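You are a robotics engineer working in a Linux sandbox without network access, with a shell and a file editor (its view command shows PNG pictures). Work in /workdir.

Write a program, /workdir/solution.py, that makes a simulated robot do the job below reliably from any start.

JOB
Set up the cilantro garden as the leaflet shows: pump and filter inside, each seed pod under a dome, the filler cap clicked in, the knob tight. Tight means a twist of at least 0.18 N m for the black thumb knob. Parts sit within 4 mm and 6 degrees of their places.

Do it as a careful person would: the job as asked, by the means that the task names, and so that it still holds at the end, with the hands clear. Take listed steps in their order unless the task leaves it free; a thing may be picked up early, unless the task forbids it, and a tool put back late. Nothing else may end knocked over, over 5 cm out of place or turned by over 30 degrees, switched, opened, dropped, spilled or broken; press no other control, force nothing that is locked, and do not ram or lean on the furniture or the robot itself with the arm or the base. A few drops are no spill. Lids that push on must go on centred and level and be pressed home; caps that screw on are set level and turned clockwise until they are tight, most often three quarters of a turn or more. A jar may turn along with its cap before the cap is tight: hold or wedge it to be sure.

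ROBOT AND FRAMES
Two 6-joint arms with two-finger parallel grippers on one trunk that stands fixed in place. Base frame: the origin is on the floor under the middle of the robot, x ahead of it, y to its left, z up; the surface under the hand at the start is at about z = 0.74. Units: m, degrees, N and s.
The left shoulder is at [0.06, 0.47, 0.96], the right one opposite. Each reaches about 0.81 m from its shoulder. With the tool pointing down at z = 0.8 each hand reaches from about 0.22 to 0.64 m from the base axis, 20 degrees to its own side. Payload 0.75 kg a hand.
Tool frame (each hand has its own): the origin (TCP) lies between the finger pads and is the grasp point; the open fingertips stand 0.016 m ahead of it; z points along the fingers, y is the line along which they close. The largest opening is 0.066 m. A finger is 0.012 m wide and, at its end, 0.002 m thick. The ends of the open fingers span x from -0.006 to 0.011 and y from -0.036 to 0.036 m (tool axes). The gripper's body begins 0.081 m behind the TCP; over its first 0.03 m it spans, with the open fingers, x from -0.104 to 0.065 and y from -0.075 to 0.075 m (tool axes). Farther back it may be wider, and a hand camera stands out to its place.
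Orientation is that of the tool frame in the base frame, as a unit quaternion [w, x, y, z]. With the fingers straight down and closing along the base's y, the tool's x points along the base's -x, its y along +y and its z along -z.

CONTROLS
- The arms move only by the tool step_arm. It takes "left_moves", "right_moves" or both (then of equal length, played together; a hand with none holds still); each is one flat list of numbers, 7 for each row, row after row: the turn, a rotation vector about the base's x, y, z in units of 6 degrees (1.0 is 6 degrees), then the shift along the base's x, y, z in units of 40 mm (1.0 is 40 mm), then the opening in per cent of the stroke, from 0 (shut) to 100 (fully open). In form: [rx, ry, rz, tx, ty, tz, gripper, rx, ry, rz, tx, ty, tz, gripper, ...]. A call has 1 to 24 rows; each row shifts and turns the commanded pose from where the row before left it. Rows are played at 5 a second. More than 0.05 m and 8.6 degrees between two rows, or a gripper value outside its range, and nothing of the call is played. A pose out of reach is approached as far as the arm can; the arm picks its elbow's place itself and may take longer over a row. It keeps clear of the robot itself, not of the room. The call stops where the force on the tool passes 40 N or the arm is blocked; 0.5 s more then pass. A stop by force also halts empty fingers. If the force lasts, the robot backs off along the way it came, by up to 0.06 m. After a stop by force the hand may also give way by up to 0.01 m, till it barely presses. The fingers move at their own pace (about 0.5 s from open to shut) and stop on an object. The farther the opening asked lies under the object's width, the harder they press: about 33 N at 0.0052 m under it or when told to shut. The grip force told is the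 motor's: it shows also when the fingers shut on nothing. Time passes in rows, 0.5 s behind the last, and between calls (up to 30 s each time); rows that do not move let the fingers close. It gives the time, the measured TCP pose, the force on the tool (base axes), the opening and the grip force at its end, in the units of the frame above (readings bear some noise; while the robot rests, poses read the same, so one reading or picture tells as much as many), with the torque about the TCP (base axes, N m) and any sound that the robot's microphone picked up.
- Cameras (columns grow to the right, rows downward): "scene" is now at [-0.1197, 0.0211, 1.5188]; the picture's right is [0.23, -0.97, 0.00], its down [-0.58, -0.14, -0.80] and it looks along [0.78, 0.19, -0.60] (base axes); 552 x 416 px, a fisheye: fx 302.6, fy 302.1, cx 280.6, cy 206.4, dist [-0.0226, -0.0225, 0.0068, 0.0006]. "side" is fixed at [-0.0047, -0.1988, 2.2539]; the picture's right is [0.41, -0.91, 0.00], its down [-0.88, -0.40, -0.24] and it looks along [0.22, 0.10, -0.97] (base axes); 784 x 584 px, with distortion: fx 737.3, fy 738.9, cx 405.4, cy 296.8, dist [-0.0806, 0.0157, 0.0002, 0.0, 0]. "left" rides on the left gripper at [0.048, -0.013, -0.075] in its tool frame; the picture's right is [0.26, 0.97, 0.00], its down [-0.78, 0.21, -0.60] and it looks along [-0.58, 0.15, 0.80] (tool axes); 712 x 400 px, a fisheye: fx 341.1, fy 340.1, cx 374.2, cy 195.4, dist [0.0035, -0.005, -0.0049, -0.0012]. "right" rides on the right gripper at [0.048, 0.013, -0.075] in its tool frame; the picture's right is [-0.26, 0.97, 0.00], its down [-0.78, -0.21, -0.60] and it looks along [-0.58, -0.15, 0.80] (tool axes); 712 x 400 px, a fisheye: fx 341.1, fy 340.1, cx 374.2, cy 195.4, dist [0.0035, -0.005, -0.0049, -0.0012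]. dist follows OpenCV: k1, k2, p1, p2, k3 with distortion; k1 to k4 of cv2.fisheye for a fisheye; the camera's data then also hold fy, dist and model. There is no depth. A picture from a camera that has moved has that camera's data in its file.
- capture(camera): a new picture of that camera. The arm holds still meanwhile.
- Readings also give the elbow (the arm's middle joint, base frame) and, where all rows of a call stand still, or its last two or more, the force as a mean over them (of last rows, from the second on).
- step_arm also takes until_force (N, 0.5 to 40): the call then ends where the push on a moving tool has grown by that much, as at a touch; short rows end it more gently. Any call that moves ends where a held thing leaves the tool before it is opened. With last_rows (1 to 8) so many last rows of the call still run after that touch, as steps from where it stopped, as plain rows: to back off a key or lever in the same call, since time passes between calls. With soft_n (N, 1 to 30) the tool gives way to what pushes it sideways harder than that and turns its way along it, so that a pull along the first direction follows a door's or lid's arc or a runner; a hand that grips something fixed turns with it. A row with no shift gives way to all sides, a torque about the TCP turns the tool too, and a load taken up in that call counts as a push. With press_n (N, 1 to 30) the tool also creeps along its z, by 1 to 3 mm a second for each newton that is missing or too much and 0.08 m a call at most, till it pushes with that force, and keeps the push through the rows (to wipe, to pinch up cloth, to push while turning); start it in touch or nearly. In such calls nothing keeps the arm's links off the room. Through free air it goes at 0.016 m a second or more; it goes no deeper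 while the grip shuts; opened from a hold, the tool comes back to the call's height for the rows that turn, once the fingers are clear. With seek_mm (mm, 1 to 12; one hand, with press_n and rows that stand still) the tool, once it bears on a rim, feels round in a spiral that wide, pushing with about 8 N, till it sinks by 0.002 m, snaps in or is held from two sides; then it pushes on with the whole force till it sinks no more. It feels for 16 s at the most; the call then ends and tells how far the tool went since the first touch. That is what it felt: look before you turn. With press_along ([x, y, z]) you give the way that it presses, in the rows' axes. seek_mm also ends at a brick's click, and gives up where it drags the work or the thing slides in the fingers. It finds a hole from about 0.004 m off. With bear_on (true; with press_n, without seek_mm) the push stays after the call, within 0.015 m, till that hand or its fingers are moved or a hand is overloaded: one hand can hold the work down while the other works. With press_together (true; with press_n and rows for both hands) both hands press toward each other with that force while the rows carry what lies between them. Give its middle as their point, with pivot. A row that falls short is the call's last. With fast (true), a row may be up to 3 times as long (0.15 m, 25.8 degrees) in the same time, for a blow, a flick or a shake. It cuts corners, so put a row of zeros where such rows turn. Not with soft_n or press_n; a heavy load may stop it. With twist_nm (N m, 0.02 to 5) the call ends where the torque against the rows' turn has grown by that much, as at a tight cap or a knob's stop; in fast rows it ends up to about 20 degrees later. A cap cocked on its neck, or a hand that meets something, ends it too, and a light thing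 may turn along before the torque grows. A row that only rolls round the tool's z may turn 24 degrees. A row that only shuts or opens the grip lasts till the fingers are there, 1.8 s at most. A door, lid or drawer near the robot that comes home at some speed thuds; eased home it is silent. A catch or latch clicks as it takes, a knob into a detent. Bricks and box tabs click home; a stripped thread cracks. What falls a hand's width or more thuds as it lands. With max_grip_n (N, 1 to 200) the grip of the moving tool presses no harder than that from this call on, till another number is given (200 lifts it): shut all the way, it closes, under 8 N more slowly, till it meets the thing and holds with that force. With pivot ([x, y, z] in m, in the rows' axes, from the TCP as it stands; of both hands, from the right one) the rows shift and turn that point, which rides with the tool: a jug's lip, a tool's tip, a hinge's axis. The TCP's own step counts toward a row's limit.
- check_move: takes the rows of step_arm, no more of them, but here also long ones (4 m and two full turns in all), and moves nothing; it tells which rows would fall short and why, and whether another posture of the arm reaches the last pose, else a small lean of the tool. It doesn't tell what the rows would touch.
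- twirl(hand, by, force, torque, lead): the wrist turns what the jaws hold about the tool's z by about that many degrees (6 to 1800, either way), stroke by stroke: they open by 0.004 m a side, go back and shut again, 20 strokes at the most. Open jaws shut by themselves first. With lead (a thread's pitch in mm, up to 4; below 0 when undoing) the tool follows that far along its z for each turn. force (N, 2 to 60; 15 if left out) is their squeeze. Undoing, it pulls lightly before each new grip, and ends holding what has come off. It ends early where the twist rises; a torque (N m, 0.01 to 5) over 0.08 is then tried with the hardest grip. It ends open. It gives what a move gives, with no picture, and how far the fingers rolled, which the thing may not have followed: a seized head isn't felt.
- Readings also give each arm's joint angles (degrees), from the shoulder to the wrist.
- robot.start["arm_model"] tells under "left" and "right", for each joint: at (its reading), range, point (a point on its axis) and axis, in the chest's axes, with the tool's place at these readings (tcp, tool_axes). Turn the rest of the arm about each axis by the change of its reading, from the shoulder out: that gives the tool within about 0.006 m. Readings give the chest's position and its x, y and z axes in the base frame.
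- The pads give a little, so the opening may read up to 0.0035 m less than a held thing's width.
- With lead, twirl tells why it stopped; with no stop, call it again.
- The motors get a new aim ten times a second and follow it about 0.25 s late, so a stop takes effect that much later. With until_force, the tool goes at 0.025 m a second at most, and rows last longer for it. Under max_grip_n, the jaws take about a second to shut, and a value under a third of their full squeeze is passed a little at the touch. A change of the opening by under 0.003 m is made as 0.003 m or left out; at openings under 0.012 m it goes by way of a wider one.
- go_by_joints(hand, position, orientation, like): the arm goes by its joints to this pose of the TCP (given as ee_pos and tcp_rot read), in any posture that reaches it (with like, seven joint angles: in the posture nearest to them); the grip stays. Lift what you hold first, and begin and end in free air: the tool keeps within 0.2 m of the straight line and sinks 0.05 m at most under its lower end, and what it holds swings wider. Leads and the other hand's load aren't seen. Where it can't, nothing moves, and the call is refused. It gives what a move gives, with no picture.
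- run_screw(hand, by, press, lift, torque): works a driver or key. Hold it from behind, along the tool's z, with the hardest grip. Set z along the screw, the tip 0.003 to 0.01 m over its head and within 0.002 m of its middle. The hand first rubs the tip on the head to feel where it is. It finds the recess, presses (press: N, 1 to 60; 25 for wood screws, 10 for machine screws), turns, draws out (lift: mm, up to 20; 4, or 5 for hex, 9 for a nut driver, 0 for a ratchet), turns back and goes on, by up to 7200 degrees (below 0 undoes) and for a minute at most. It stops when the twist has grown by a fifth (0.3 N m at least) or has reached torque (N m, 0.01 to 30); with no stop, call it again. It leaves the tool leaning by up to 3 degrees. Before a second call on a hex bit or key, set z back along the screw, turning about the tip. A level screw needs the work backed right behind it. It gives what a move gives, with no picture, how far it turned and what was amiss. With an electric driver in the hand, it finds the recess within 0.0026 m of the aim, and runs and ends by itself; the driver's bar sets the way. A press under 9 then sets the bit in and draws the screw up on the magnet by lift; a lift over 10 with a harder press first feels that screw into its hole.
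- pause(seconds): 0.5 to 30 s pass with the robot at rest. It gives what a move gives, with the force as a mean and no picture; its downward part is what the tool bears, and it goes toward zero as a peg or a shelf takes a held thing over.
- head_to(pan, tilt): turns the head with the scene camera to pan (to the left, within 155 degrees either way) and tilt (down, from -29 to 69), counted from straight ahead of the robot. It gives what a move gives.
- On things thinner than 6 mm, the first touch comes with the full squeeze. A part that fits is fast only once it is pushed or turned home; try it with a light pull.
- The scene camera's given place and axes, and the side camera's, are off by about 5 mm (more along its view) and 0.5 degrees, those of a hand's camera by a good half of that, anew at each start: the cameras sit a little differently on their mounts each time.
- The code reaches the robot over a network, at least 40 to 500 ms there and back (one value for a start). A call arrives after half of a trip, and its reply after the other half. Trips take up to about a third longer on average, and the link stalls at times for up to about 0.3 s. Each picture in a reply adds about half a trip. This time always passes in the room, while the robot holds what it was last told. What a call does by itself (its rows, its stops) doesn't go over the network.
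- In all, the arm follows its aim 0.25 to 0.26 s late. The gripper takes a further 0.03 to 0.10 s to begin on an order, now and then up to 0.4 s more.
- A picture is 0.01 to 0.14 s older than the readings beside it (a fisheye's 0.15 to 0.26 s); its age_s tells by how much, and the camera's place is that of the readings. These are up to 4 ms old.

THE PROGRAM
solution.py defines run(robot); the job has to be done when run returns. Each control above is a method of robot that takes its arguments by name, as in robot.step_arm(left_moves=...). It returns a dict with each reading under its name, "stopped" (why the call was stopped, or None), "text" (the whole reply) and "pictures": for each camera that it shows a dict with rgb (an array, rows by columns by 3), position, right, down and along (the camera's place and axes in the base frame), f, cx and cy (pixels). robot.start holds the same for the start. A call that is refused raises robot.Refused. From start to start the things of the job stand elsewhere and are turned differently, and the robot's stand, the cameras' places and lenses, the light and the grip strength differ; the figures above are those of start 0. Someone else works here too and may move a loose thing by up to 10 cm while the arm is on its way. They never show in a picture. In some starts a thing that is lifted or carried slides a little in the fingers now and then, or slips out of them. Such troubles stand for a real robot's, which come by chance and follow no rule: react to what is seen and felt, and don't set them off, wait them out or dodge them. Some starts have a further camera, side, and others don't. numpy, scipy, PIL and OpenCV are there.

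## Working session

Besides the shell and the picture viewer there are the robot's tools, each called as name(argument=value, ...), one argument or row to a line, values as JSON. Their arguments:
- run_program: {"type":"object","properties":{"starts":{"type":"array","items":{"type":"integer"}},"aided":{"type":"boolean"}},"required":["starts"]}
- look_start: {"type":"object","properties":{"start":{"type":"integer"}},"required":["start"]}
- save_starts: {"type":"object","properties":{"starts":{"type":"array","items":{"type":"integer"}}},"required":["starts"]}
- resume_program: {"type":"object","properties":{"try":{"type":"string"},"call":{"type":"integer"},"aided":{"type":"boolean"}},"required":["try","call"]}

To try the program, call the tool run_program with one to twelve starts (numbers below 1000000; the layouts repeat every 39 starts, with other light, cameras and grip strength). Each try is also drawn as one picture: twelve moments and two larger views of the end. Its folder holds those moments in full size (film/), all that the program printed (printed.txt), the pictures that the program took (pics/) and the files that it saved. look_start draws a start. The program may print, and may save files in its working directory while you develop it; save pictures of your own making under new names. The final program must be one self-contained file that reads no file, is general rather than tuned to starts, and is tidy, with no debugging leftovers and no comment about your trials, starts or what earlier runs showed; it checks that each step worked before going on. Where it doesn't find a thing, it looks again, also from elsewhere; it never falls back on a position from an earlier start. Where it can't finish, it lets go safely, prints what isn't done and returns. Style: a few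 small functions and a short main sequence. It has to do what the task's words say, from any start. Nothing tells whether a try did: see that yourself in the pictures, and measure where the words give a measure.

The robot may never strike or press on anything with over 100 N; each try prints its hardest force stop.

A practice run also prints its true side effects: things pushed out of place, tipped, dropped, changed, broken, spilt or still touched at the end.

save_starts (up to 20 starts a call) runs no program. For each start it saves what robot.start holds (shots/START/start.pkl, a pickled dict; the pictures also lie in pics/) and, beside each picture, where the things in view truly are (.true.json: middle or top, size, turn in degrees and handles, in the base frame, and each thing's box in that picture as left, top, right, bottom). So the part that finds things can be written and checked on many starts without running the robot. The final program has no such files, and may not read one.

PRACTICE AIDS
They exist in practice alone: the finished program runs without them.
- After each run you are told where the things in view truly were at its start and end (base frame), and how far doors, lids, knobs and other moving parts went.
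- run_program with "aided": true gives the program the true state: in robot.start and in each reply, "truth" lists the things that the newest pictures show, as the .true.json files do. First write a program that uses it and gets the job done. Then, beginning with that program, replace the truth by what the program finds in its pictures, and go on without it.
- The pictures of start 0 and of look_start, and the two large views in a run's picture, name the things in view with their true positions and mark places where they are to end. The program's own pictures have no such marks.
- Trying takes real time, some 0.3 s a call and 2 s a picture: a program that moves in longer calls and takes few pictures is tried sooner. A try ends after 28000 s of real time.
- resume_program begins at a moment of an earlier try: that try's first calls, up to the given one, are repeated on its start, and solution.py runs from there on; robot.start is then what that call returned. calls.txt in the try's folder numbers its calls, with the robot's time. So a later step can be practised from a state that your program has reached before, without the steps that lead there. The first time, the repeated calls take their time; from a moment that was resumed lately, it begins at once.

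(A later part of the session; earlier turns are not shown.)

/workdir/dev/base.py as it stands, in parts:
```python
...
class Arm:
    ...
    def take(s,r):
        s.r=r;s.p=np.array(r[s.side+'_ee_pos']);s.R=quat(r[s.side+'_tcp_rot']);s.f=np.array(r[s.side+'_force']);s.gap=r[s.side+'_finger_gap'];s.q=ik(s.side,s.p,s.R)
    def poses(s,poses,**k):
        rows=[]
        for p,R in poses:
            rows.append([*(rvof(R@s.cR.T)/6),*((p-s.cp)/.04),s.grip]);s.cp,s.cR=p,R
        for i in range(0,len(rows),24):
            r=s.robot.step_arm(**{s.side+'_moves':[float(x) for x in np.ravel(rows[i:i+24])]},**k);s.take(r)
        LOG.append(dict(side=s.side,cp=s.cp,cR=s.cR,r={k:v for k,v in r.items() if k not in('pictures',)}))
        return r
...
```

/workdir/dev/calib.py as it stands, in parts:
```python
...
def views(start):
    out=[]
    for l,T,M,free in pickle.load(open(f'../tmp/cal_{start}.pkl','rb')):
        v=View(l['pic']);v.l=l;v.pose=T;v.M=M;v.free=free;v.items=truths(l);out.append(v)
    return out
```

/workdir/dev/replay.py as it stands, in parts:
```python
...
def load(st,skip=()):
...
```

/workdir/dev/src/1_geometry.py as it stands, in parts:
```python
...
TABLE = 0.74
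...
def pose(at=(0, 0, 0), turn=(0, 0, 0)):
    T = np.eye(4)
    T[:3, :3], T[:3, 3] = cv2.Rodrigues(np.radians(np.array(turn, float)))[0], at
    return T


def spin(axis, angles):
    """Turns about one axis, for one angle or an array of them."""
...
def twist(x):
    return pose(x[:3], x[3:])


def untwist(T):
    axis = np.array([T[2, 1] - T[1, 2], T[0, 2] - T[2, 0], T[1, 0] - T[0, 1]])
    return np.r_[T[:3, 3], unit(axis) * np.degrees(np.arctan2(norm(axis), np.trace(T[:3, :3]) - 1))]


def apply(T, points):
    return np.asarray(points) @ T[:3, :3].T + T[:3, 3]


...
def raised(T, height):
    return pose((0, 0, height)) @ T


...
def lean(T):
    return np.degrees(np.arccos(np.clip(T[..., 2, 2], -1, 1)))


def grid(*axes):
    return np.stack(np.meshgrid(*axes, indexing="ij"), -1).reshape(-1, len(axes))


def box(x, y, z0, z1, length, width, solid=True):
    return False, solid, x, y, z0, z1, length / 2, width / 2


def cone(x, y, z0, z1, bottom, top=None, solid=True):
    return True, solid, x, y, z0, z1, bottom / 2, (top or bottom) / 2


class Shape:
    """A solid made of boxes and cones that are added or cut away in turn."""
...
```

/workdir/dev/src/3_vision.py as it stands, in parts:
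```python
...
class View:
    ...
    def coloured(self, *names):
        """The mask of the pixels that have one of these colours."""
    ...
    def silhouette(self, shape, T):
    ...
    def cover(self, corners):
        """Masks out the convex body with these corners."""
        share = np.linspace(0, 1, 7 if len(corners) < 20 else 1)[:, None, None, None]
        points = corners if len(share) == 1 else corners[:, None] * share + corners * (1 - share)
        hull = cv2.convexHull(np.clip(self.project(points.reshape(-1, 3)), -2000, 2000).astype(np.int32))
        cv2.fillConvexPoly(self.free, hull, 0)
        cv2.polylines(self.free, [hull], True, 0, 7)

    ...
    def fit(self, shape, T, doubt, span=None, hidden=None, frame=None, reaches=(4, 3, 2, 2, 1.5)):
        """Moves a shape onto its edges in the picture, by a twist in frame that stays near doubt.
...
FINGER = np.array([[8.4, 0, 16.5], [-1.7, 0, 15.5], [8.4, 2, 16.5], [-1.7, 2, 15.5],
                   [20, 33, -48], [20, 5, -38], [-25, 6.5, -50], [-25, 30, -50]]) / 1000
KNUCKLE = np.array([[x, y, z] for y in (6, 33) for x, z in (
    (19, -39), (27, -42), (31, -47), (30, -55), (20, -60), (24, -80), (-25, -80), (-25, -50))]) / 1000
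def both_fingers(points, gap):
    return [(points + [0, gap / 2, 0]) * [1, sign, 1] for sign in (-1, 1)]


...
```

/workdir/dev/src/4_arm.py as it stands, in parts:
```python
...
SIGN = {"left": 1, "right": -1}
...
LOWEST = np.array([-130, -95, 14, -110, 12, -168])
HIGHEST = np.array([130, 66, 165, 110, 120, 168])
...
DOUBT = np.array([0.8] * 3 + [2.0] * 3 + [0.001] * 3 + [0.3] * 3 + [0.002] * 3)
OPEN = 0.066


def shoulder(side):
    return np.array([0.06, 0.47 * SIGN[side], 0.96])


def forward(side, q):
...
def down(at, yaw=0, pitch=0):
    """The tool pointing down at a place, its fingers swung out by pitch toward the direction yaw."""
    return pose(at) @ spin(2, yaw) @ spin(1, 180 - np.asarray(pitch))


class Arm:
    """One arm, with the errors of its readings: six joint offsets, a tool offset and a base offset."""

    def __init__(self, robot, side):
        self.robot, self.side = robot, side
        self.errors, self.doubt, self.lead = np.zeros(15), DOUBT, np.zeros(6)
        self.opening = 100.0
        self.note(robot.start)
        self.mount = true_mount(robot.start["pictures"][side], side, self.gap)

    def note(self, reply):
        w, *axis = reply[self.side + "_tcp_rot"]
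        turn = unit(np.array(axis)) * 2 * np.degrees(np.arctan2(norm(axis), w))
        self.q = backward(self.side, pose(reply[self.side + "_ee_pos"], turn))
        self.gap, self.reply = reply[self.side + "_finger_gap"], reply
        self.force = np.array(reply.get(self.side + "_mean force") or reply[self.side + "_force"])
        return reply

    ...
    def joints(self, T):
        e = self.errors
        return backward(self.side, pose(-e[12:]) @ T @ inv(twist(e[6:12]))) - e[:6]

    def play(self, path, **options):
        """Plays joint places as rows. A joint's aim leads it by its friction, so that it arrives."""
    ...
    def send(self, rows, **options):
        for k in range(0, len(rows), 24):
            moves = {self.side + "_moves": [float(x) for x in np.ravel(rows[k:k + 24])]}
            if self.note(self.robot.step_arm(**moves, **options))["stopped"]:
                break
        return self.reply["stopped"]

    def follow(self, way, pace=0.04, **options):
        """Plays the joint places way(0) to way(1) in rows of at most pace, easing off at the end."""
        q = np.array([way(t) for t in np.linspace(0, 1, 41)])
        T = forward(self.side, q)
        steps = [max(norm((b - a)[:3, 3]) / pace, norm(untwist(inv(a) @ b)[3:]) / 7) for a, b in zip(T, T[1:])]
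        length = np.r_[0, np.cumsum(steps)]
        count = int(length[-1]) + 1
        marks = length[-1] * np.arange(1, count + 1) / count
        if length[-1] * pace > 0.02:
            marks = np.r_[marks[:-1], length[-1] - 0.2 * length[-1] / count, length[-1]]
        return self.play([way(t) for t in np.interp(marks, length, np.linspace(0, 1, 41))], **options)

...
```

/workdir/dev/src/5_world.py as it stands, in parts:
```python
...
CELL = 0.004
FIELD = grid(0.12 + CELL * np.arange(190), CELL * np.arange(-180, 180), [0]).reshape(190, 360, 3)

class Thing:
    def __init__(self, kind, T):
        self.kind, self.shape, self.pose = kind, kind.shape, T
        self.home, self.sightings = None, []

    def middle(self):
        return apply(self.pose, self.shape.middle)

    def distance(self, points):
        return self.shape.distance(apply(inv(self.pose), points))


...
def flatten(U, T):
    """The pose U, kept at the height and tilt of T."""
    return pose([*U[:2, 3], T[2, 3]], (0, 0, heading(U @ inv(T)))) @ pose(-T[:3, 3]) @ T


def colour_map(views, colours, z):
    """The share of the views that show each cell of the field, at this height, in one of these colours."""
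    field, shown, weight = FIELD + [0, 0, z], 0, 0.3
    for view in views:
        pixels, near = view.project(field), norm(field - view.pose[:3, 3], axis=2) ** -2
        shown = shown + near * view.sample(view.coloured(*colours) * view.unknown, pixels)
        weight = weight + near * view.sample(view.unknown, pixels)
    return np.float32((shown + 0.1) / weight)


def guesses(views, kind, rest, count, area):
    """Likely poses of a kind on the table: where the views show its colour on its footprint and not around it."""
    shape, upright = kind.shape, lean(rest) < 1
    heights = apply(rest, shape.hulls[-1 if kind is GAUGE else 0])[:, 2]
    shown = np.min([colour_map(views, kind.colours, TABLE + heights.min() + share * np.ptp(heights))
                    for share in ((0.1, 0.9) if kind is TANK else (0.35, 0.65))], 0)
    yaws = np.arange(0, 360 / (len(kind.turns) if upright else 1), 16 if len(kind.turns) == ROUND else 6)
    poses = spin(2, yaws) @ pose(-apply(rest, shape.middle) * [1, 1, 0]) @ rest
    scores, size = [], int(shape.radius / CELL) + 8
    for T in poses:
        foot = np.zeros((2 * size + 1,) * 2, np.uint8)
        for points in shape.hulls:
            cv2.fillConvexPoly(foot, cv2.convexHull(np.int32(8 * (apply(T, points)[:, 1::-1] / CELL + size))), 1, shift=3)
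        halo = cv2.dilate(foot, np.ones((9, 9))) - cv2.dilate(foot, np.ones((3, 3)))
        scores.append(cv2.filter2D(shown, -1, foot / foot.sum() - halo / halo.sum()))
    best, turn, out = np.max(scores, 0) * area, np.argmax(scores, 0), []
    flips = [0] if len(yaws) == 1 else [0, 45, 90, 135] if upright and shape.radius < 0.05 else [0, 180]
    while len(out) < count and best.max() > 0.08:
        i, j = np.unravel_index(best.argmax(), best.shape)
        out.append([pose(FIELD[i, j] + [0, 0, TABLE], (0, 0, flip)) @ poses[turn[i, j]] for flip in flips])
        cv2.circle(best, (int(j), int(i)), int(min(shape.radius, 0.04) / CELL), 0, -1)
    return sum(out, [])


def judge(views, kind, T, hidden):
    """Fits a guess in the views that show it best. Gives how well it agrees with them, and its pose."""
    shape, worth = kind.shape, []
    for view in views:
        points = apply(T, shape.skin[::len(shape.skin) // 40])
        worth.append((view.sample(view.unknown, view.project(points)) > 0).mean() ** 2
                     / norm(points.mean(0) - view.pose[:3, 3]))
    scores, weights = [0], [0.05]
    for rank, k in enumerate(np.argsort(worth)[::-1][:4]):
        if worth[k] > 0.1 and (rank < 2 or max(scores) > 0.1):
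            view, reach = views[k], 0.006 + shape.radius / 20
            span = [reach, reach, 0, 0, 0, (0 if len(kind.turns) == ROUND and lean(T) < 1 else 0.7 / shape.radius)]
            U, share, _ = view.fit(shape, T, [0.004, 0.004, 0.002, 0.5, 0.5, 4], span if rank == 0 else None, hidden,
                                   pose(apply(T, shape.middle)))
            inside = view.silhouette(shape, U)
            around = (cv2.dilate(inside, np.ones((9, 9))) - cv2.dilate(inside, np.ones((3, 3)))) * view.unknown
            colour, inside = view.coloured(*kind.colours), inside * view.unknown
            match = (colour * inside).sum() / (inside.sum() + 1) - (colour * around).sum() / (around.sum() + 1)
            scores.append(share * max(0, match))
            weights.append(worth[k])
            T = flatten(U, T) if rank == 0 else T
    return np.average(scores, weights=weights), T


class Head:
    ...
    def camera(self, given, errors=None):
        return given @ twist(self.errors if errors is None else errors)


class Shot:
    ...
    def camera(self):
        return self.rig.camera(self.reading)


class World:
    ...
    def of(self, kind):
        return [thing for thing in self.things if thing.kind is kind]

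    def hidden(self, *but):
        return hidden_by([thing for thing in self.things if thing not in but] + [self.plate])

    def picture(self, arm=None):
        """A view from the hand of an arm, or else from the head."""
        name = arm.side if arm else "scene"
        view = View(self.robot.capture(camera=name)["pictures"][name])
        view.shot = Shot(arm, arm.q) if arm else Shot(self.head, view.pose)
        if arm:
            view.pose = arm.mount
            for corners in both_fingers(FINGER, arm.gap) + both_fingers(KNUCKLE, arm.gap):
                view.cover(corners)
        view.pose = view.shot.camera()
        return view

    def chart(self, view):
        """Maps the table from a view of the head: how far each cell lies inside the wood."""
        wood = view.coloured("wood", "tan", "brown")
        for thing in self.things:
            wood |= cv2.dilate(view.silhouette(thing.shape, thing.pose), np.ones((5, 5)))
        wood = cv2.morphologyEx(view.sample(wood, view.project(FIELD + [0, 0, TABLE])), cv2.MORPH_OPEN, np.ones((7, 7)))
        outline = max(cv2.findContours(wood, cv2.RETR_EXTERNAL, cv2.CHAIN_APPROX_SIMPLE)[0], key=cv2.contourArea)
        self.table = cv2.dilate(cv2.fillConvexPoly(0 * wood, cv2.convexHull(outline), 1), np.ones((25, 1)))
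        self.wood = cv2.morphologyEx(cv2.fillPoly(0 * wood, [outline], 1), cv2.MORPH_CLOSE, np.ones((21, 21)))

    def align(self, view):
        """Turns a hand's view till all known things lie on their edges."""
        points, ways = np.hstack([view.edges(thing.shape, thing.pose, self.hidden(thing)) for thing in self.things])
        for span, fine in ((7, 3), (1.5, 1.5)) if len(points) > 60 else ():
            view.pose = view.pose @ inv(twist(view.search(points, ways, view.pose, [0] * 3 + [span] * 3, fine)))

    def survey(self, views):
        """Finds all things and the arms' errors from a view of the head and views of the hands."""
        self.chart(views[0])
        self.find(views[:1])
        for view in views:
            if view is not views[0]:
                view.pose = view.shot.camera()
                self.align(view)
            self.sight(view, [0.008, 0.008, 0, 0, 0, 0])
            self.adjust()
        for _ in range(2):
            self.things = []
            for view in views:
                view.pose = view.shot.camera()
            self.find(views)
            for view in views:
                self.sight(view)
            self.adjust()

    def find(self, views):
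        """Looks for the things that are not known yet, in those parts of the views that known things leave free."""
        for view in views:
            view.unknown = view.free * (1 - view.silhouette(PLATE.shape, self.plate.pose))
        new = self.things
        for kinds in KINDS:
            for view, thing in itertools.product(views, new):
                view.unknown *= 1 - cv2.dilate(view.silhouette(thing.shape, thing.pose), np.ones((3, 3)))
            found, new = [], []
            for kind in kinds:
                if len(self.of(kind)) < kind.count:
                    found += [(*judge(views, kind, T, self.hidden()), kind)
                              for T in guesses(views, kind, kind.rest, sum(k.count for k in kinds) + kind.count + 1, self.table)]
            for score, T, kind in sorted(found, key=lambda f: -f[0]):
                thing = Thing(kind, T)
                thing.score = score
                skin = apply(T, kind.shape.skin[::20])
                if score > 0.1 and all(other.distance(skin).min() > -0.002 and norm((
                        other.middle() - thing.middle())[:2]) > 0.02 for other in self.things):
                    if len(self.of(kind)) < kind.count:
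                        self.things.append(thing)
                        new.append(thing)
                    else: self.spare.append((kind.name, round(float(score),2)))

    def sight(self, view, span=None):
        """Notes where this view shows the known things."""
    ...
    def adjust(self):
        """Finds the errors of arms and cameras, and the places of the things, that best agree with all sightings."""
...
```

View /workdir/tmp/m.png

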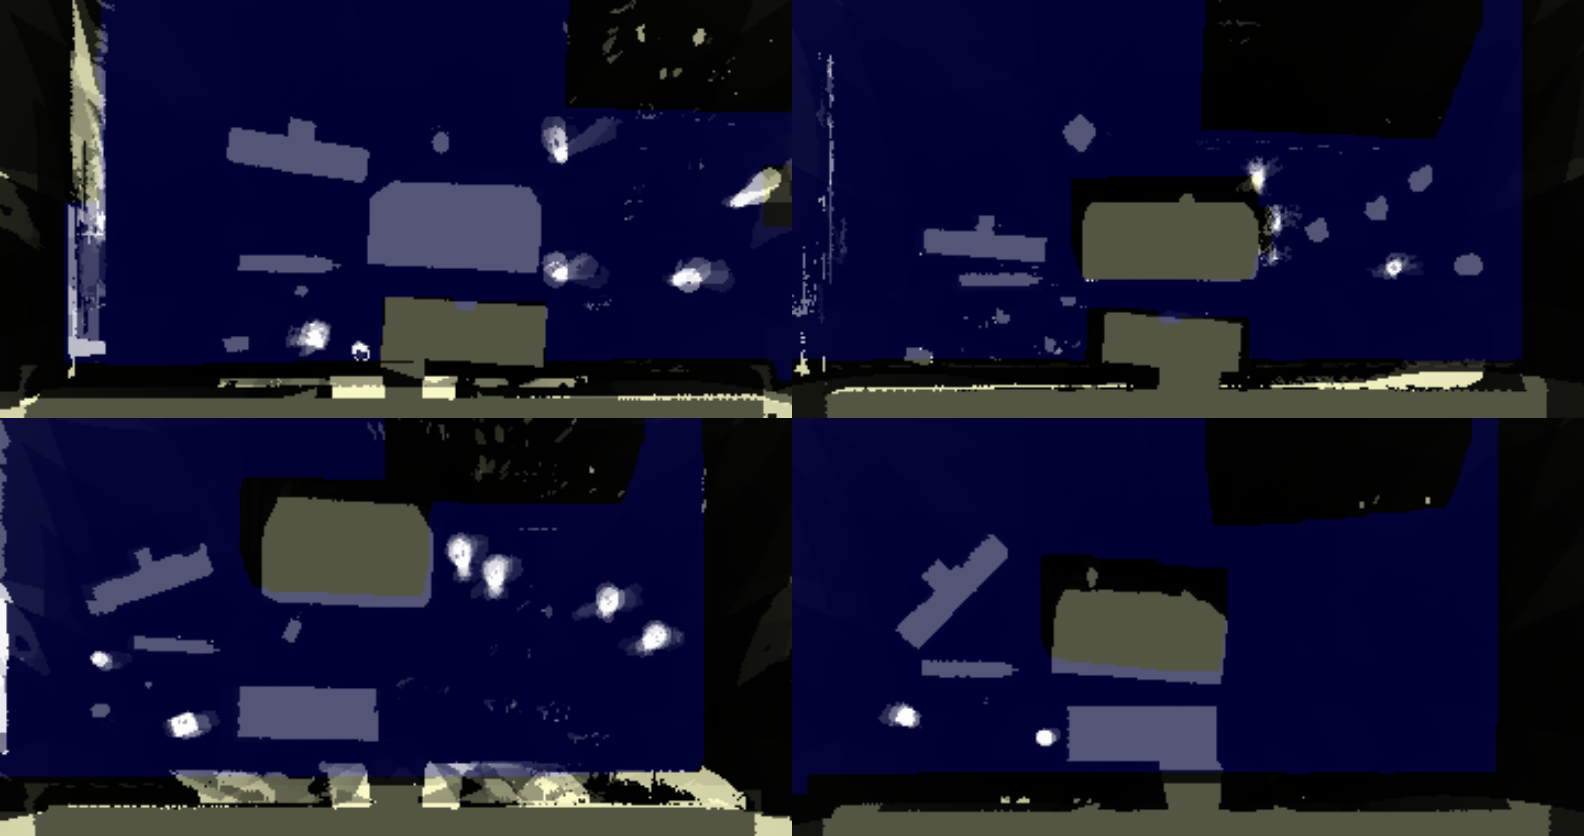

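```bash
cd /workdir/dev; . ~/.env
python - <<'E'
p='src/5_world.py';s=open(p).read()
s=s.replace('''    shown = np.min([colour_map(views, kind.colours, TABLE + heights.min() + share * np.ptp(heights))
                    for share in ((0.1, 0.9) if kind is TANK else (0.35, 0.65))], 0)
''','''    shown = np.mean([colour_map(views, kind.colours, TABLE + heights.min() + share * np.ptp(heights))
                     for share in (0.1, 0.5, 0.9)], 0) ** 2
''')
s=s.replace("best.max() > 0.08","best.max() > 0.02")
s=s.replace("0.006 + shape.radius / 20","0.008 + shape.radius / 20")
s=s.replace("sum(k.count for k in kinds) + kind.count + 1","2 * sum(k.count for k in kinds) + 1")
a=s.index('    def chart');b=s.index('    def align')
s=s[:a]+'''    def chart(self, views):
        """Maps the table: its outline, and the part of it that is not taken up by anything but known things."""
        self.mark_known(views, self.things)
        wood = np.uint8(colour_map(views, ("wood", "tan"), TABLE) > 0.6)
        for thing in self.things:
            cv2.fillConvexPoly(wood, cv2.convexHull(cells(apply(thing.pose, thing.shape.points))[:, ::-1].copy()), 1)
        wood = cv2.morphologyEx(cv2.morphologyEx(wood, cv2.MORPH_CLOSE, np.ones((5, 5))), cv2.MORPH_OPEN, np.ones((7, 7)))
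        outline = max(cv2.findContours(wood, cv2.RETR_EXTERNAL, cv2.CHAIN_APPROX_SIMPLE)[0], key=cv2.contourArea)
        self.table = cv2.fillConvexPoly(0 * wood, cv2.convexHull(outline), 1)
        self.wood = cv2.morphologyEx(cv2.fillPoly(0 * wood, [outline], 1), cv2.MORPH_CLOSE, np.ones((21, 21)),
                                     borderValue=0)

    def mark_known(self, views, things):
        for view in views:
            view.unknown = view.free.copy()
            for thing in things + [self.plate]:
                view.unknown *= 1 - cv2.dilate(view.silhouette(thing.shape, thing.pose), np.ones((3, 3)))

'''+s[b:]
s=s.replace('''class Thing:''','''def cells(points):
    return np.int32(np.clip(np.round((points - FIELD[0, 0])[..., :2] / CELL), 0, np.array(FIELD.shape[:2]) - 1))


class Thing:''')
s=s.replace("        self.chart(views[0])\n","")
a=s.index('        for view in views:\n            view.unknown = view.free * (1');b=s.index('            for kind in kinds:')
s=s[:a]+'''        self.chart(views)
        for kinds in KINDS:
            self.mark_known(views, self.things)
            found = []
'''+s[b:]
s=s.replace("                        new.append(thing)\n","")
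s=s.replace("""            self.adjust()

    def find""","""            self.adjust()
        self.chart(views)

    def find""")
open(p,'w').write(s)
E
python replay.py 0 > ../tmp/o0 2>&1 & python replay.py 1 > ../tmp/o1 2>&1; wait; cat ../tmp/o0 ../tmp/o1 | grep -v '^    \[' | cut -c1-224
```

```text
4 36.3s 22 deck 0.72 tank 0.64 lamp 0.73 post 0.65 gaug 0.51 cap 0.78 filt 0.57 bask 0.69 bask 0.69 bask 0.69 bask 0.68 pump 0.66 knob 0.66 pod 0.55 pod 0.53 pod 0.52 pod 0.40 dome 0.38 dome 0.37 dome 0.37 dome 0.35 bloc 0.4
   mean [-1.3  1.2] maxdev [2.6 1.8] yaw [ 0.3  0.8 -2.8  0.2]
5 38.3s 22 deck 0.76 tank 0.65 lamp 0.76 post 0.61 gaug 0.45 cap 0.78 filt 0.71 bask 0.72 bask 0.70 bask 0.70 knob 0.67 bask 0.67 pump 0.65 pod 0.60 pod 0.60 pod 0.56 pod 0.55 dome 0.54 dome 0.50 dome 0.43 dome 0.39 bloc 0.4
   mean [ 6.2 -2.4] maxdev [3.2 1.5] yaw [ 0.2 -0.7 -1.  -0.4]
7 33.5s 22 deck 0.74 tank 0.70 lamp 0.80 post 0.79 gaug 0.54 cap 0.86 filt 0.64 bask 0.70 bask 0.63 bask 0.60 pump 0.54 bask 0.50 knob 0.44 pod 0.70 pod 0.59 pod 0.58 pod 0.54 dome 0.54 dome 0.47 dome 0.45 dome 0.39 bloc 0.5
   mean [ 0.2 -2.2] maxdev [1.7 1.6] yaw [ 0.1 -0.3  0.1  0.3]
48 32.1s 21 deck 0.69 tank 0.67 lamp 0.83 post 0.66 gaug 0.45 cap 0.89 filt 0.46 bask 0.71 bask 0.71 bask 0.68 bask 0.65 pump 0.62 knob 0.61 pod 0.67 pod 0.60 pod 0.41 dome 0.48 dome 0.30 dome 0.29 dome 0.27 bloc 0.47 [('kno
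   mean [7.7 0.4] maxdev [56.6  6.4] yaw [0.1 1.  1.9 0.3]
2 35.2s 22 deck 0.74 tank 0.50 lamp 0.73 post 0.57 gaug 0.51 cap 0.91 filt 0.68 bask 0.72 bask 0.68 knob 0.68 bask 0.67 bask 0.65 pump 0.64 pod 0.64 pod 0.54 pod 0.51 pod 0.24 dome 0.42 dome 0.42 dome 0.38 dome 0.29 bloc 0.4
   mean [ 0.7 -3. ] maxdev [2.5 1.8] yaw [ 0.1  0.1 -0.4 -0.6]
6 35.1s 22 deck 0.76 tank 0.48 lamp 0.76 post 0.63 gaug 0.59 filt 0.81 cap 0.76 bask 0.76 bask 0.72 bask 0.71 bask 0.70 pump 0.59 knob 0.52 pod 0.57 pod 0.57 pod 0.55 pod 0.51 dome 0.42 dome 0.37 dome 0.37 dome 0.31 bloc 0.4
   mean [-2.1 -1.9] maxdev [2.2 1.4] yaw [-0.  -1.2 -0.2 -0.6]
47 33.5s 22 deck 0.70 tank 0.75 lamp 0.58 post 0.62 gaug 0.50 filt 0.66 cap 0.57 bask 0.73 bask 0.68 bask 0.67 pump 0.60 bask 0.57 knob 0.56 pod 0.63 pod 0.58 pod 0.57 pod 0.56 dome 0.54 dome 0.42 dome 0.42 dome 0.41 bloc 0.
   mean [ 0.6 -3.5] maxdev [4. 3.] yaw [-0.1  0.3 -1.5 -0.8]
```

```bash
cd /workdir/dev; . ~/.env
cat > src/2_parts.py <<'E'
# ---------------------------------------------------------------- the parts

class Kind:
    """A kind of part; all figures are in mm, in its own frame.

    It looks the same at folds turns about its z and lies on the table as rest. It belongs at homes on the
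    part of the kind on, sinks by depth into its seat and is either pushed home with push (N) or let go drop
    above it. A grip is a point, the heading of the fingers there (0: they close along y) and the width."""

    def __init__(self, name, colours, folds, shape, on=None, homes=((0, 0, 0),), grips=(), depth=0, push=0, drop=0,
                 squeeze=200, rest=np.eye(4)):
        self.name, self.colours, self.shape, self.on, self.rest = name, colours.split(), shape, on, rest
        self.turns = spin(2, np.arange(folds) * 360 / folds)
        self.homes = [pose(np.array(home) / 1000) for home in homes]
        self.depth, self.drop, self.push, self.squeeze = depth / 1000, drop / 1000, push, squeeze
        self.grips = [(pose(np.array(at) / 1000, (0, 0, yaw + flip)), width / 1000)
                      for *at, yaw, width in grips for flip in (0, 180)[:1 + folds % 2]]


ROUND = 24
HOLES = (116, -116, 60, -60)
TANK = Kind("tank", "white clear", 1, Shape(
    box(0, 0, 0, 68, 304, 119.6), box(0, 0, 62, 68, 293, 108.8, False), box(0, 0, 13, 62, 281, 108.8, False),
    box(0, 43, 13, 80, 38, 23), box(0, 44.1, 15, 80, 27, 14.7, False), box(0, -15, 13, 24, 76, 42),
    box(-12, -15, 13, 24, 45, 35, False), box(24, -15, 13, 24, 21, 35, False), step=4))
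PUMP = Kind("pump", "dark", 2, Shape(box(0, 0, 0, 33, 44, 34), cone(0, 0, 33, 43.5, 9)),
            TANK, [(-12, -15, 13)], [(0, 0, 25, 0, 34), (0, 0, 23, 90, 44)], depth=11, push=8)
FILTER = Kind("filter", "blue", 2, Shape(box(0, 0, 0, 37.3, 20, 34)),
              TANK, [(24, -15, 13)], [(0, 0, 29, 0, 34), (0, 0, 27, 90, 20)], depth=11, push=8)
DECK = Kind("deck", "green", 1, Shape(
    box(0, 0, 0, 7.7, 291, 107), box(0, -7.5, 7.7, 29.3, 12, 48), box(0, 50, 0, 7.7, 40, 40, False),
    *(cone(x, 8, 0, 7.7, 34.6, solid=False) for x in HOLES),
    cone(-88, -35, 0, 7.7, 16.8, solid=False), cone(88, -35, 0, 7.7, 21.6, solid=False), step=3),
    TANK, [(0, 0, 62)], [(0, -1, 20, 90, 12)], depth=18, push=8)
BASKET = Kind("basket", "dark", ROUND, Shape(
    cone(0, 0, 0, 35, 25, 33.4), cone(0, 0, 35, 43.8, 41), cone(0, 0, 4, 43.8, 20, 27.8, False)),
    DECK, [(x, 8, -27.3) for x in HOLES], [(0, 0, 39, 0, 41)], depth=35, drop=6, squeeze=20)
POD = Kind("pod", "brown", ROUND, Shape(cone(0, 0, 0, 46.5, 20.6, 26.5)),
           DECK, [(x, 8, -24) for x in HOLES], [(0, 0, 40, 0, 26)], depth=41, drop=9, squeeze=15)
DOME = Kind("dome", "clear", ROUND, Shape(
    cone(0, 0, 0, 27, 48.5), cone(0, 0, 27, 31, 48.5, 44), cone(0, 0, 31, 35, 44, 33), cone(0, 0, 35, 38, 33, 16),
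    smooth=True), DECK, [(x, 8, 7.7) for x in HOLES], [(0, 0, 16, 0, 48.5)], depth=16, drop=2, squeeze=15)
GAUGE = Kind("gauge", "red", ROUND, Shape(cone(0, 0, 0, 41, 16), cone(0, 0, 41, 55, 24)),
             DECK, [(-88, -35, -33.3)], [(0, 0, 49, 0, 24)], depth=41, push=6, drop=4)
CAP = Kind("cap", "blue", ROUND, Shape(cone(0, 0, 0, 7.5, 20), cone(0, 0, 7.5, 18.5, 28.2)),
           DECK, [(88, -35, 0.2)], [(0, 0, 16, 0, 28)], depth=7.5, push=20)
POST = Kind("post", "white clear", 2, Shape(
    box(0, 0, 0, 150, 26.2, 14), box(0, 0, 150, 164.3, 18.2, 10), cone(0, 0, 164.3, 179, 5), step=3),
    TANK, [(0, 44.1, 15)], [(0, y, z, yaw, 26) for y in (-3, 3) for z in (95, 115) for yaw in (90,)], depth=65, push=10,
    rest=pose((0, 0, 0.007), (90, 0, 0)))
LAMP = Kind("lamp", "white", 1, Shape(
    box(0, -42.5, 0, 11.5, 251, 51), box(0, -1.3, 0, 13.8, 44.5, 31.4), box(0, 0, 0, 13.8, 19.2, 11, False), step=3),
    POST, [(0, 0, 150)], [(0, -5, 9.5, 90, 44.5), (-40, -42.5, 9, 0, 51), (40, -42.5, 9, 0, 51)], depth=29, push=8)
KNOB = Kind("knob", "dark", ROUND, Shape(cone(0, 0, 0, 5, 21), cone(0, 0, 5, 15.5, 30)),
            LAMP, [(0, 0, 13.8)], [(0, 0, 10, 0, 30)], depth=15, push=5)
BLOCK = Kind("block", "tan", 4, Shape(box(0, 0, 0, 24, 44, 44), cone(0, 0, 3, 24, 18, solid=False)))
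PLATE = Kind("plate", "", 1, Shape(box(0, 0, 0, 45, 360, 1200), step=50))
KINDS = [(DECK,), (TANK,), (LAMP,), (POST,), (GAUGE,), (FILTER, CAP), (PUMP, BASKET, KNOB), (POD,), (DOME,), (BLOCK,)]
STEPS = [PUMP, FILTER, DECK, BASKET, POD, DOME, GAUGE, CAP, POST, LAMP, KNOB]


E
python - <<'E'
p='src/5_world.py';s=open(p).read()
s=s.replace("kind.count","len(kind.homes)").replace("k.count for","len(k.homes) for")
s=s.replace('''            view.unknown = view.free.copy()
            for thing in things + [self.plate]:
                view.unknown *= 1 - cv2.dilate(view.silhouette(thing.shape, thing.pose), np.ones((3, 3)))
''','''            view.unknown = view.free * (1 - view.silhouette(PLATE.shape, self.plate.pose))
            for thing in things:
                own = cv2.dilate(view.coloured(*thing.kind.colours), np.ones((5, 5)))
                view.unknown *= 1 - own * cv2.dilate(view.silhouette(thing.shape, thing.pose), np.ones((3, 3)))
''')
s=s.replace('''                                     borderValue=0)
''','''                                     borderValue=0)
        wall = FIELD[..., 1] < FIELD[self.table > 0, 1].min()
        leaflet = (self.wood == 0) & (FIELD[..., 0] > 0.58) & (FIELD[..., 1] < 0.3)
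        self.room = CELL * (cv2.distanceTransform(np.uint8(~wall & ~leaflet), cv2.DIST_L2, 5) - 1)

    def clearance(self, points, *but):
        """How far each set of points stays from the table, the wall, the leaflet, the robot and the things."""
        i, j = np.moveaxis(cells(points), -1, 0)
        out = np.minimum(points[..., 2] - TABLE, self.room[i, j] - 0.005)
        for thing in self.things + [self.plate]:
            if thing not in but:
                near = norm(points - thing.middle(), axis=-1) < thing.shape.radius + 0.04
                out[near] = np.minimum(out[near], thing.distance(points[near]) - 0.008 * (thing is self.plate))
        return out.min(-1)
''')
s=s.replace("""                view.cover(corners)
""","""                view.cover(corners)
            if arm.load:
                view.bare = view.free
                view.free = view.free * (1 - cv2.dilate(view.silhouette(arm.load.shape, arm.held), np.ones((9, 9))))
""")
s=s.replace("""        name = arm.side if arm else "scene"
""","""        name = arm.side if arm else "scene"
        if arm:
            arm.note(self.robot.pause(seconds=0.5))
""")
s=s.replace("thing.home, self","thing.home, self")
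open(p,'w').write(s)

p='src/3_vision.py';s=open(p).read()
s=s.replace("[20, 33, -48], [20, 5, -38], [-25, 6.5, -50], [-25, 30, -50]]","[20, 5, -38], [-25, 6.5, -50], [20, 33, -48], [-25, 30, -50]]")
open(p,'w').write(s)

p='src/4_arm.py';s=open(p).read()
s=s.replace("""        self.opening = 100.0
""","""        self.opening, self.load, self.held = 100.0, None, None
""")
s=s.replace('''OPEN = 0.066
''','''OPEN = 0.066
PAD = pose((0.003, 0, 0.011))
BODY = np.vstack([grid((-35, 0, 35), np.linspace(-75, 75, 7), (-81, -115)),
                  grid((-104, -80, -55), (-35, -12, 12, 35), (-81, -110, -140)),
                  grid((45, 65), (-30, 0, 30), (-65, -90, -115)),
                  grid((-40, 0, 40), (-40, 0, 40), (-150, -190, -230))]) / 1000
''')
s=s.replace('''class Arm:''','''def hand_points(gap):
    """Points all over the gripper, in the tool's frame."""
    tip, base = (np.vstack([c, (c + c[[1, 3, 0, 2]]) / 2]) for c in (FINGER[:4], FINGER[4:]))
    finger = tip + (base - tip) * np.linspace(0, 1, 10)[:, None, None]
    return np.vstack(both_fingers(np.vstack([*finger, KNUCKLE]), gap) + [BODY])


def carried(T, points):
    """The points at each of many poses."""
    return points @ np.swapaxes(T[..., :3, :3], -1, -2) + T[..., None, :3, 3]


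class Arm:''')
a=s.index('    def follow')
s=s[:a]+'''    def rows(self, way, pace=0.04):
        """The joint places way(0) to way(1) in steps of at most pace, easing off at the end."""
        shares = np.linspace(0, 1, 25)
        T = forward(self.side, np.array([way(t) for t in shares]))
        steps = [max(norm((b - a)[:3, 3]) / pace, norm(untwist(inv(a) @ b)[3:]) / 7) for a, b in zip(T, T[1:])]
        length = np.r_[0, np.cumsum(steps)]
        marks = np.linspace(0, length[-1], int(length[-1]) + 2)[1:]
        if length[-1] * pace > 0.02:
            marks = np.r_[marks[:-1], length[-1] - 0.2 * marks[0], length[-1]]
        return [way(t) for t in np.interp(marks, length, shares)]

    def straight(self, start, end, pace=0.025):
        x = untwist(inv(start) @ end)
        return self.rows(lambda t: self.joints(start @ twist(x * t)), pace)

    def curved(self, start, end):
        """The way by the joints between two poses, which does not sag between them."""
        first, last = self.joints(start), self.joints(end)

        def way(t):
            T = self.hand(first + (last - first) * t)
            return self.joints(raised(T, max(0, start[2, 3] + (end - start)[2, 3] * t - T[2, 3])))
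        return self.rows(way)

    def line(self, *poses, pace=0.025, **options):
        return self.play(sum((self.straight(a, b, pace) for a, b in zip((self.hand(),) + poses, poses)), []), **options)

    def settle(self, T, within=0.001, tries=3):
        for _ in range(tries):
            now = self.hand()
            if norm((T - now)[:3, 3] * [1, 1, 0.6]) < within and norm(untwist(inv(now) @ T)[3:]) < within * 800:
                break
            self.line(T)

    def shift(self, way, count=1, **options):
        """Moves the aim by this much, wherever the tool has got to."""
        return self.send([[0, 0, 0, *np.array(way) / count / 0.04, self.opening]] * count, **options)

    def spread(self, gap, **options):
        self.opening = float(np.clip(100 * gap / OPEN, 0, 100))
        return self.shift((0, 0, 0), **options)

    def press(self, force, count=5, **options):
        return self.shift((0, 0, 0), count, press_n=force, press_along=[0, 0, -1], **options)


'''
open(p,'w').write(s)
E
cat > src/6_moves.py <<'E'
# ---------------------------------------------------------------- planning

LEANS = np.arange(-130, 131, 10)
SLACK, RELEASE, HOVER = 0.012, 0.006, 0.05
NO_WAY = 1e3


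class Trouble(Exception):
    """A step did not work."""


def backed(T, way=HOVER):
    return T @ pose((0, 0, -way))


def strain(arm, poses):
    """What it costs an arm to hold its tool at these poses: little, unless a joint is near its end."""
    q = arm.joints(poses)
    margin = np.minimum(q - LOWEST, HIGHEST - q).min(-1)
    return np.where(margin > 3, np.maximum(0, 1 - margin / 25) ** 2 * 3, NO_WAY)


def effort(world, arm, poses, gap, *but):
    """What it costs to grip or let go at each of these tool poses."""
    cost = strain(arm, poses) + strain(arm, raised(poses, 0.04)) / 3 + ((180 - lean(poses)) / 30) ** 2
    fine = (cost < NO_WAY / 3) & (lean(poses) > 112)
    points = hand_points(gap)
    clear = world.clearance(carried(poses[fine], np.vstack([points, points[::3] - [0, 0, 0.03]])), *but)
    cost[fine] += np.where(clear > 0.001, np.maximum(0, 1 - clear / 0.007) ** 2 * 3, NO_WAY)
    return np.where(fine, cost, NO_WAY)


def best_grasp(world, thing, goal, arms=None, at_home=False):
    """The cheapest way to carry a thing to a pose: its cost, the arm, the tool in the thing's frame and the width."""
    kind, best = thing.kind, (NO_WAY, None, None, None)
    for arm, (grip, width) in itertools.product(arms or world.arms, kind.grips):
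        tools = kind.turns[:, None] @ grip @ spin(1, 180 - LEANS) @ inv(PAD)
        if strain(arm, thing.pose @ tools).min() < NO_WAY:
            pick = effort(world, arm, thing.pose @ tools, min(OPEN, width + SLACK))
            place = effort(world, arm, goal @ tools, width + RELEASE, thing).min(0)
            if kind is KNOB and at_home:
                place[LEANS != 0] = NO_WAY
            cost = pick + place + 40 * norm((grip[:3, 3] - kind.shape.middle) * [1, 1, kind is POST])
            k = np.unravel_index(cost.argmin(), cost.shape)
            if cost[k] < best[0]:
                best = cost[k], arm, tools[k], width
    return best


def free_spots(world, thing, near, taken=()):
    """Poses on the table where a thing could wait, the best first."""
    free = world.wood.copy()
    for points in [apply(t.pose, t.shape.points) for t in world.things if t is not thing] + list(taken):
        cv2.fillConvexPoly(free, cv2.convexHull(cells(points)[:, ::-1].copy()), 0)
    free[FIELD[..., 0] < 0.22] = 0
    room, shape = cv2.distanceTransform(free, cv2.DIST_L2, 5) * CELL, thing.shape
    reach = np.min([norm((FIELD - shoulder(side))[..., :2], axis=2) for side in SIGN], 0)
    worth = 5 * np.minimum(room, shape.radius + 0.045) - norm((FIELD - near)[..., :2], axis=2) - 3 * np.maximum(0, reach - 0.52)
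    worth[room < min(shape.radius, 0.04) + 0.012] = -9
    rest = pose(-apply(thing.kind.rest, shape.middle) * [1, 1, 0]) @ thing.kind.rest
    while worth.max() > -9:
        i, j = np.unravel_index(worth.argmax(), worth.shape)
        cv2.circle(worth, (int(j), int(i)), 10, -9, -1)
        for yaw in [0] if len(thing.kind.turns) == ROUND else range(0, 360, 45):
            T = pose(FIELD[i, j] + [0, 0, TABLE], (0, 0, yaw)) @ rest
            if room[tuple(cells(apply(T, shape.points)).T)].min() > 0.012:
                yield T


# ---------------------------------------------------------------- moving and looking

def travel(world, arm, T):
    """Takes the tool and its load to a pose, over everything between."""
    for other in world.arms:
        if other is not arm and not other.parked:
            park(world, other)
    start, points = arm.hand(), hand_points(max(arm.gap, arm.opening / 100 * OPEN))[::2]
    if arm.load:
        points = np.vstack([points, apply(arm.held, arm.load.shape.points[::3])])
    near = np.abs(arm.joints(T) - arm.q).max() < 8
    for level in min(start[2, 3], T[2, 3]) + np.arange(0, 0.3, 0.02):
        a, b = (raised(U, max(0, level - U[2, 3])) for U in (start, T))
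        way = arm.curved(a, b)
        passed = [arm.hand(p + (q - p) * t) for p, q in zip([arm.joints(a)] + way, way) for t in (0.33, 0.67, 1)]
        if world.clearance(carried(np.array(passed), points)).min() > (0.008 if near else 0.022):
            break
    arm.parked = False
    up, down_ = (arm.straight(U, V, 0.035) if abs((U - V)[2, 3]) > 0.002 else [] for U, V in ((start, a), (b, T)))
    if arm.play(up + way + down_):
        raise Trouble(f"the {arm.side} arm was stopped on its way: {arm.reply['stopped']}")


def park(world, arm):
    arm.parked, arm.opening = True, arm.opening if arm.load else 100
    travel(world, arm, down((0.25, 0.42 * SIGN[arm.side], 1.1)))
    arm.parked = True


def look(world, arm):
    """Takes a picture with the hand, and learns from all known things in it."""
    view = world.picture(arm)
    world.sight(view)
    world.adjust()
    view.pose = view.shot.camera()
    return view


def locate(world, view, thing, loose=False):
    """Where this view shows a thing that should stand at its known place, or None."""
    doubt = [0.004, 0.004, 0.003, 3, 3, 4] if loose else [0.003, 0.003, 0.001, 0.4, 0.4, 2]
    fits = [view.fit(thing.shape, thing.pose, doubt, span, world.hidden(thing), pose(thing.middle()))
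            for span in (None, [0.008, 0.008, 0, 0, 0, 0.2 / thing.shape.radius * (len(thing.kind.turns) < ROUND)])]
    T, share, _ = fits[int(fits[1][1] > fits[0][1] + 0.03)]
    note("locate", view, thing, T, share)
    return T if share > 0.35 else None


def check_hold(arm, view):
    """Measures how the load lies in the fingers."""
    view.free, free = view.bare, view.free
    hand, shape = arm.hand(), arm.load.shape
    doubt = [0.003, 0.0007, 0.002, 1.5, 4, 1.5]
    fits = [view.fit(shape, hand @ arm.held, doubt, span, None, hand @ PAD) for span in (None, [0.007, 0, 0.007, 0, 10, 0])]
    T, share, _ = fits[int(fits[1][1] > fits[0][1] + 0.05)]
    note("hold", view, arm.load, T, share, hand @ arm.held)
    view.free = free
    if share > 0.3:
        arm.held = inv(hand) @ T


# ---------------------------------------------------------------- handling

def pick(world, thing, arm, tool, width):
    arm.opening = 100
    travel(world, arm, backed(thing.pose @ tool))
    seen = locate(world, look(world, arm), thing)
    if seen is None:
        raise Trouble(f"the {thing.kind.name} is not where it was")
    arm.opening = min(100, 100 * (width + SLACK) / OPEN)
    arm.line(backed(seen @ tool, 0.03))
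    arm.settle(backed(seen @ tool, 0.03), 0.002, 1)
    arm.line(backed(seen @ tool, 0.002), pace=0.012)
    arm.settle(seen @ tool, 0.0013)
    arm.spread(0, max_grip_n=thing.kind.squeeze)
    note("grip", arm, thing, seen @ tool)
    if not width - 0.005 < arm.gap < width + 0.003:
        arm.spread(width + SLACK)
        arm.line(backed(arm.hand()))
        raise Trouble(f"the fingers missed the {thing.kind.name}")
    held = inv(arm.hand()) @ seen
    held[1, 3] = inv(tool)[1, 3]
    arm.load, arm.held, arm.width = world.take(thing), held, width
    arm.line(raised(arm.hand(), 0.03), pace=0.015)


def best_turn(world, arm, goal, heights):
    """Of the poses at which the load looks the same as at goal, the one that the arm reaches best."""
    goals = goal @ arm.load.kind.turns
    tools = goals @ inv(arm.held)
    cost = effort(world, arm, raised(tools, heights[0]), arm.width + RELEASE) + strain(arm, raised(tools, heights[1]))
    return arm.load.kind.turns[np.argmin(cost + np.abs(arm.joints(tools) - arm.q)[:, 5] / 300)]


def let_go(world, arm):
    thing = arm.load
    thing.pose = arm.hand() @ arm.held
    arm.spread(arm.width + RELEASE)
    arm.load = None
    world.things.append(thing)
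    arm.line(backed(arm.hand(), 0.02), backed(arm.hand(), HOVER), pace=0.015)
    arm.spread(OPEN)
    return thing


def set_down(world, arm, goal):
    goal = goal @ best_turn(world, arm, goal, (0, 0.03))
    travel(world, arm, raised(goal, 0.02) @ inv(arm.held))
    check_hold(arm, look(world, arm))
    arm.line(raised(goal, 0.008) @ inv(arm.held))
    arm.settle(raised(goal, 0.008) @ inv(arm.held), 0.002)
    arm.line(raised(goal, -0.001) @ inv(arm.held), pace=0.004)
    arm.settle(raised(goal, -0.001) @ inv(arm.held), 0.002, 1)
    thing = let_go(world, arm)
    thing.pose = flatten(thing.pose, goal)
    look(world, arm)


def put_aside(world, thing, near, taken=(), then=None):
    """Moves a thing to a free spot; with then, to one from which it can be carried on to that pose."""
    start, plans = thing.pose, []
    for spot in itertools.islice(free_spots(world, thing, near, taken), 60):
        plan = best_grasp(world, thing, spot)
        if then is not None and plan[0] < NO_WAY:
            thing.pose = spot
            plan = (plan[0] + best_grasp(world, thing, then, at_home=True)[0],) + plan[1:]
            thing.pose = start
        plans += [(plan, spot)] * int(plan[0] < NO_WAY)
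        if len(plans) > 5:
            break
    if not plans:
        raise Trouble(f"there is no way to move the {thing.kind.name}")
    plan, spot = min(plans, key=lambda p: p[0][0])
    pick(world, thing, *plan[1:])
    set_down(world, plan[1], spot)


def insert(world, arm, base, home):
    """Brings the load over its home on the base, and into it."""
    kind = arm.load.kind
    home = home @ best_turn(world, arm, base.pose @ home, (kind.drop, kind.depth + 0.012))
    travel(world, arm, raised(base.pose @ home, kind.depth + 0.014) @ inv(arm.held))
    for _ in range(4):
        view = look(world, arm)
        check_hold(arm, view)
        seen = locate(world, view, base)
        if seen is None:
            raise Trouble(f"the {base.kind.name} is not where it was")

        def tool(height):
            return seen @ raised(home, height) @ inv(arm.held)
        arm.line(tool(kind.depth + 0.004))
        arm.settle(tool(kind.depth + 0.004), 0.0009 if kind.push else 0.0015)
        note("over", arm, seen @ home)
        if kind.push:
            arm.press(kind.push, seek_mm=4)
        else:
            arm.line(tool(kind.drop), pace=0.01)
        note("in", arm, seen @ home)
        if (arm.hand() - tool(kind.drop))[2, 3] < 0.004:
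            return home
        arm.line(tool(kind.depth + 0.014), pace=0.012)
    raise Trouble(f"the {kind.name} did not go in")


def install(world, kind, home):
    base = world.of(kind.on)[0]
    goal = base.pose @ raised(home, kind.drop)
    plans = [(best_grasp(world, thing, goal, at_home=True), thing) for thing in world.of(kind) if thing.home is None]
    plan, thing = min(plans, key=lambda p: p[0][0])
    if plan[0] >= NO_WAY:
        put_aside(world, thing, goal[:3, 3], then=goal)
        plan = best_grasp(world, thing, goal, at_home=True)
    arm = plan[1]
    note("plan", thing, plan)
    pick(world, thing, *plan[1:])
    turned = insert(world, arm, base, home)
    let_go(world, arm)
    thing.pose, thing.home = base.pose @ turned, home
    view = look(world, arm)
    locate(world, view, thing, loose=True)


E
cat > src/8_main.py <<'E'
# ---------------------------------------------------------------- the job

OUTLOOKS = [(0.27, 0.38, 0.97, 0, -20), (0.42, 0.38, 0.97, 0, -5), (0.42, 0.2, 0.97, 0, 0), (0.27, 0.2, 0.97, 10, -20),
            (0.33, 0.05, 0.95, 55, 0), (0.4, 0.1, 0.93, -10, 25), (0.4, 0.1, 0.96, -55, 0)]


def survey(world):
    for arm in world.arms:
        arm.play(arm.curved(arm.hand(), down((0.25, 0.42 * SIGN[arm.side], 1.1))))
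    world.robot.head_to(pan=0, tilt=55)
    views = [world.picture()]
    for arm in world.arms:
        sign = SIGN[arm.side]
        for x, y, z, yaw, pitch in OUTLOOKS:
            T = down((x, sign * y, z), sign * (np.degrees(np.arctan2(y - 0.47, x - 0.06)) + yaw), pitch)
            arm.play(arm.curved(arm.hand(), T))
            views.append(world.picture(arm))
        arm.play(arm.curved(arm.hand(), down((0.25, 0.42 * sign, 1.1))))
    world.survey(views)


E
python - <<'E'
p='src/5_world.py';s=open(p).read()
s=s.replace('''    def hidden(self, *but):''','''    def take(self, thing):
        """Takes a thing off the map. Its sightings still tell about the arms."""
        self.things.remove(thing)
        self.gone.append(Thing(thing.kind, thing.pose))
        self.gone[-1].sightings, thing.sightings = thing.sightings, []
        return thing

    def hidden(self, *but):''')
s=s.replace('''                thing.score = score
''','').replace('''                    else: self.spare.append((kind.name, round(float(score),2)))
''','').replace("                        self.things.append(thing)\n","                        self.things.append(thing)\n                        note('found', thing, score)\n")
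open(p,'w').write(s)
p='src/4_arm.py';s=open(p).read()
s=s.replace("self.opening, self.load, self.held = 100.0, None, None","self.opening, self.parked = 100.0, True\n        self.load = self.held = self.width = None")
open(p,'w').write(s)
E
grep -n "def note" src/*.py
```

```text
src/4_arm.py:70:    def note(self, reply):
```

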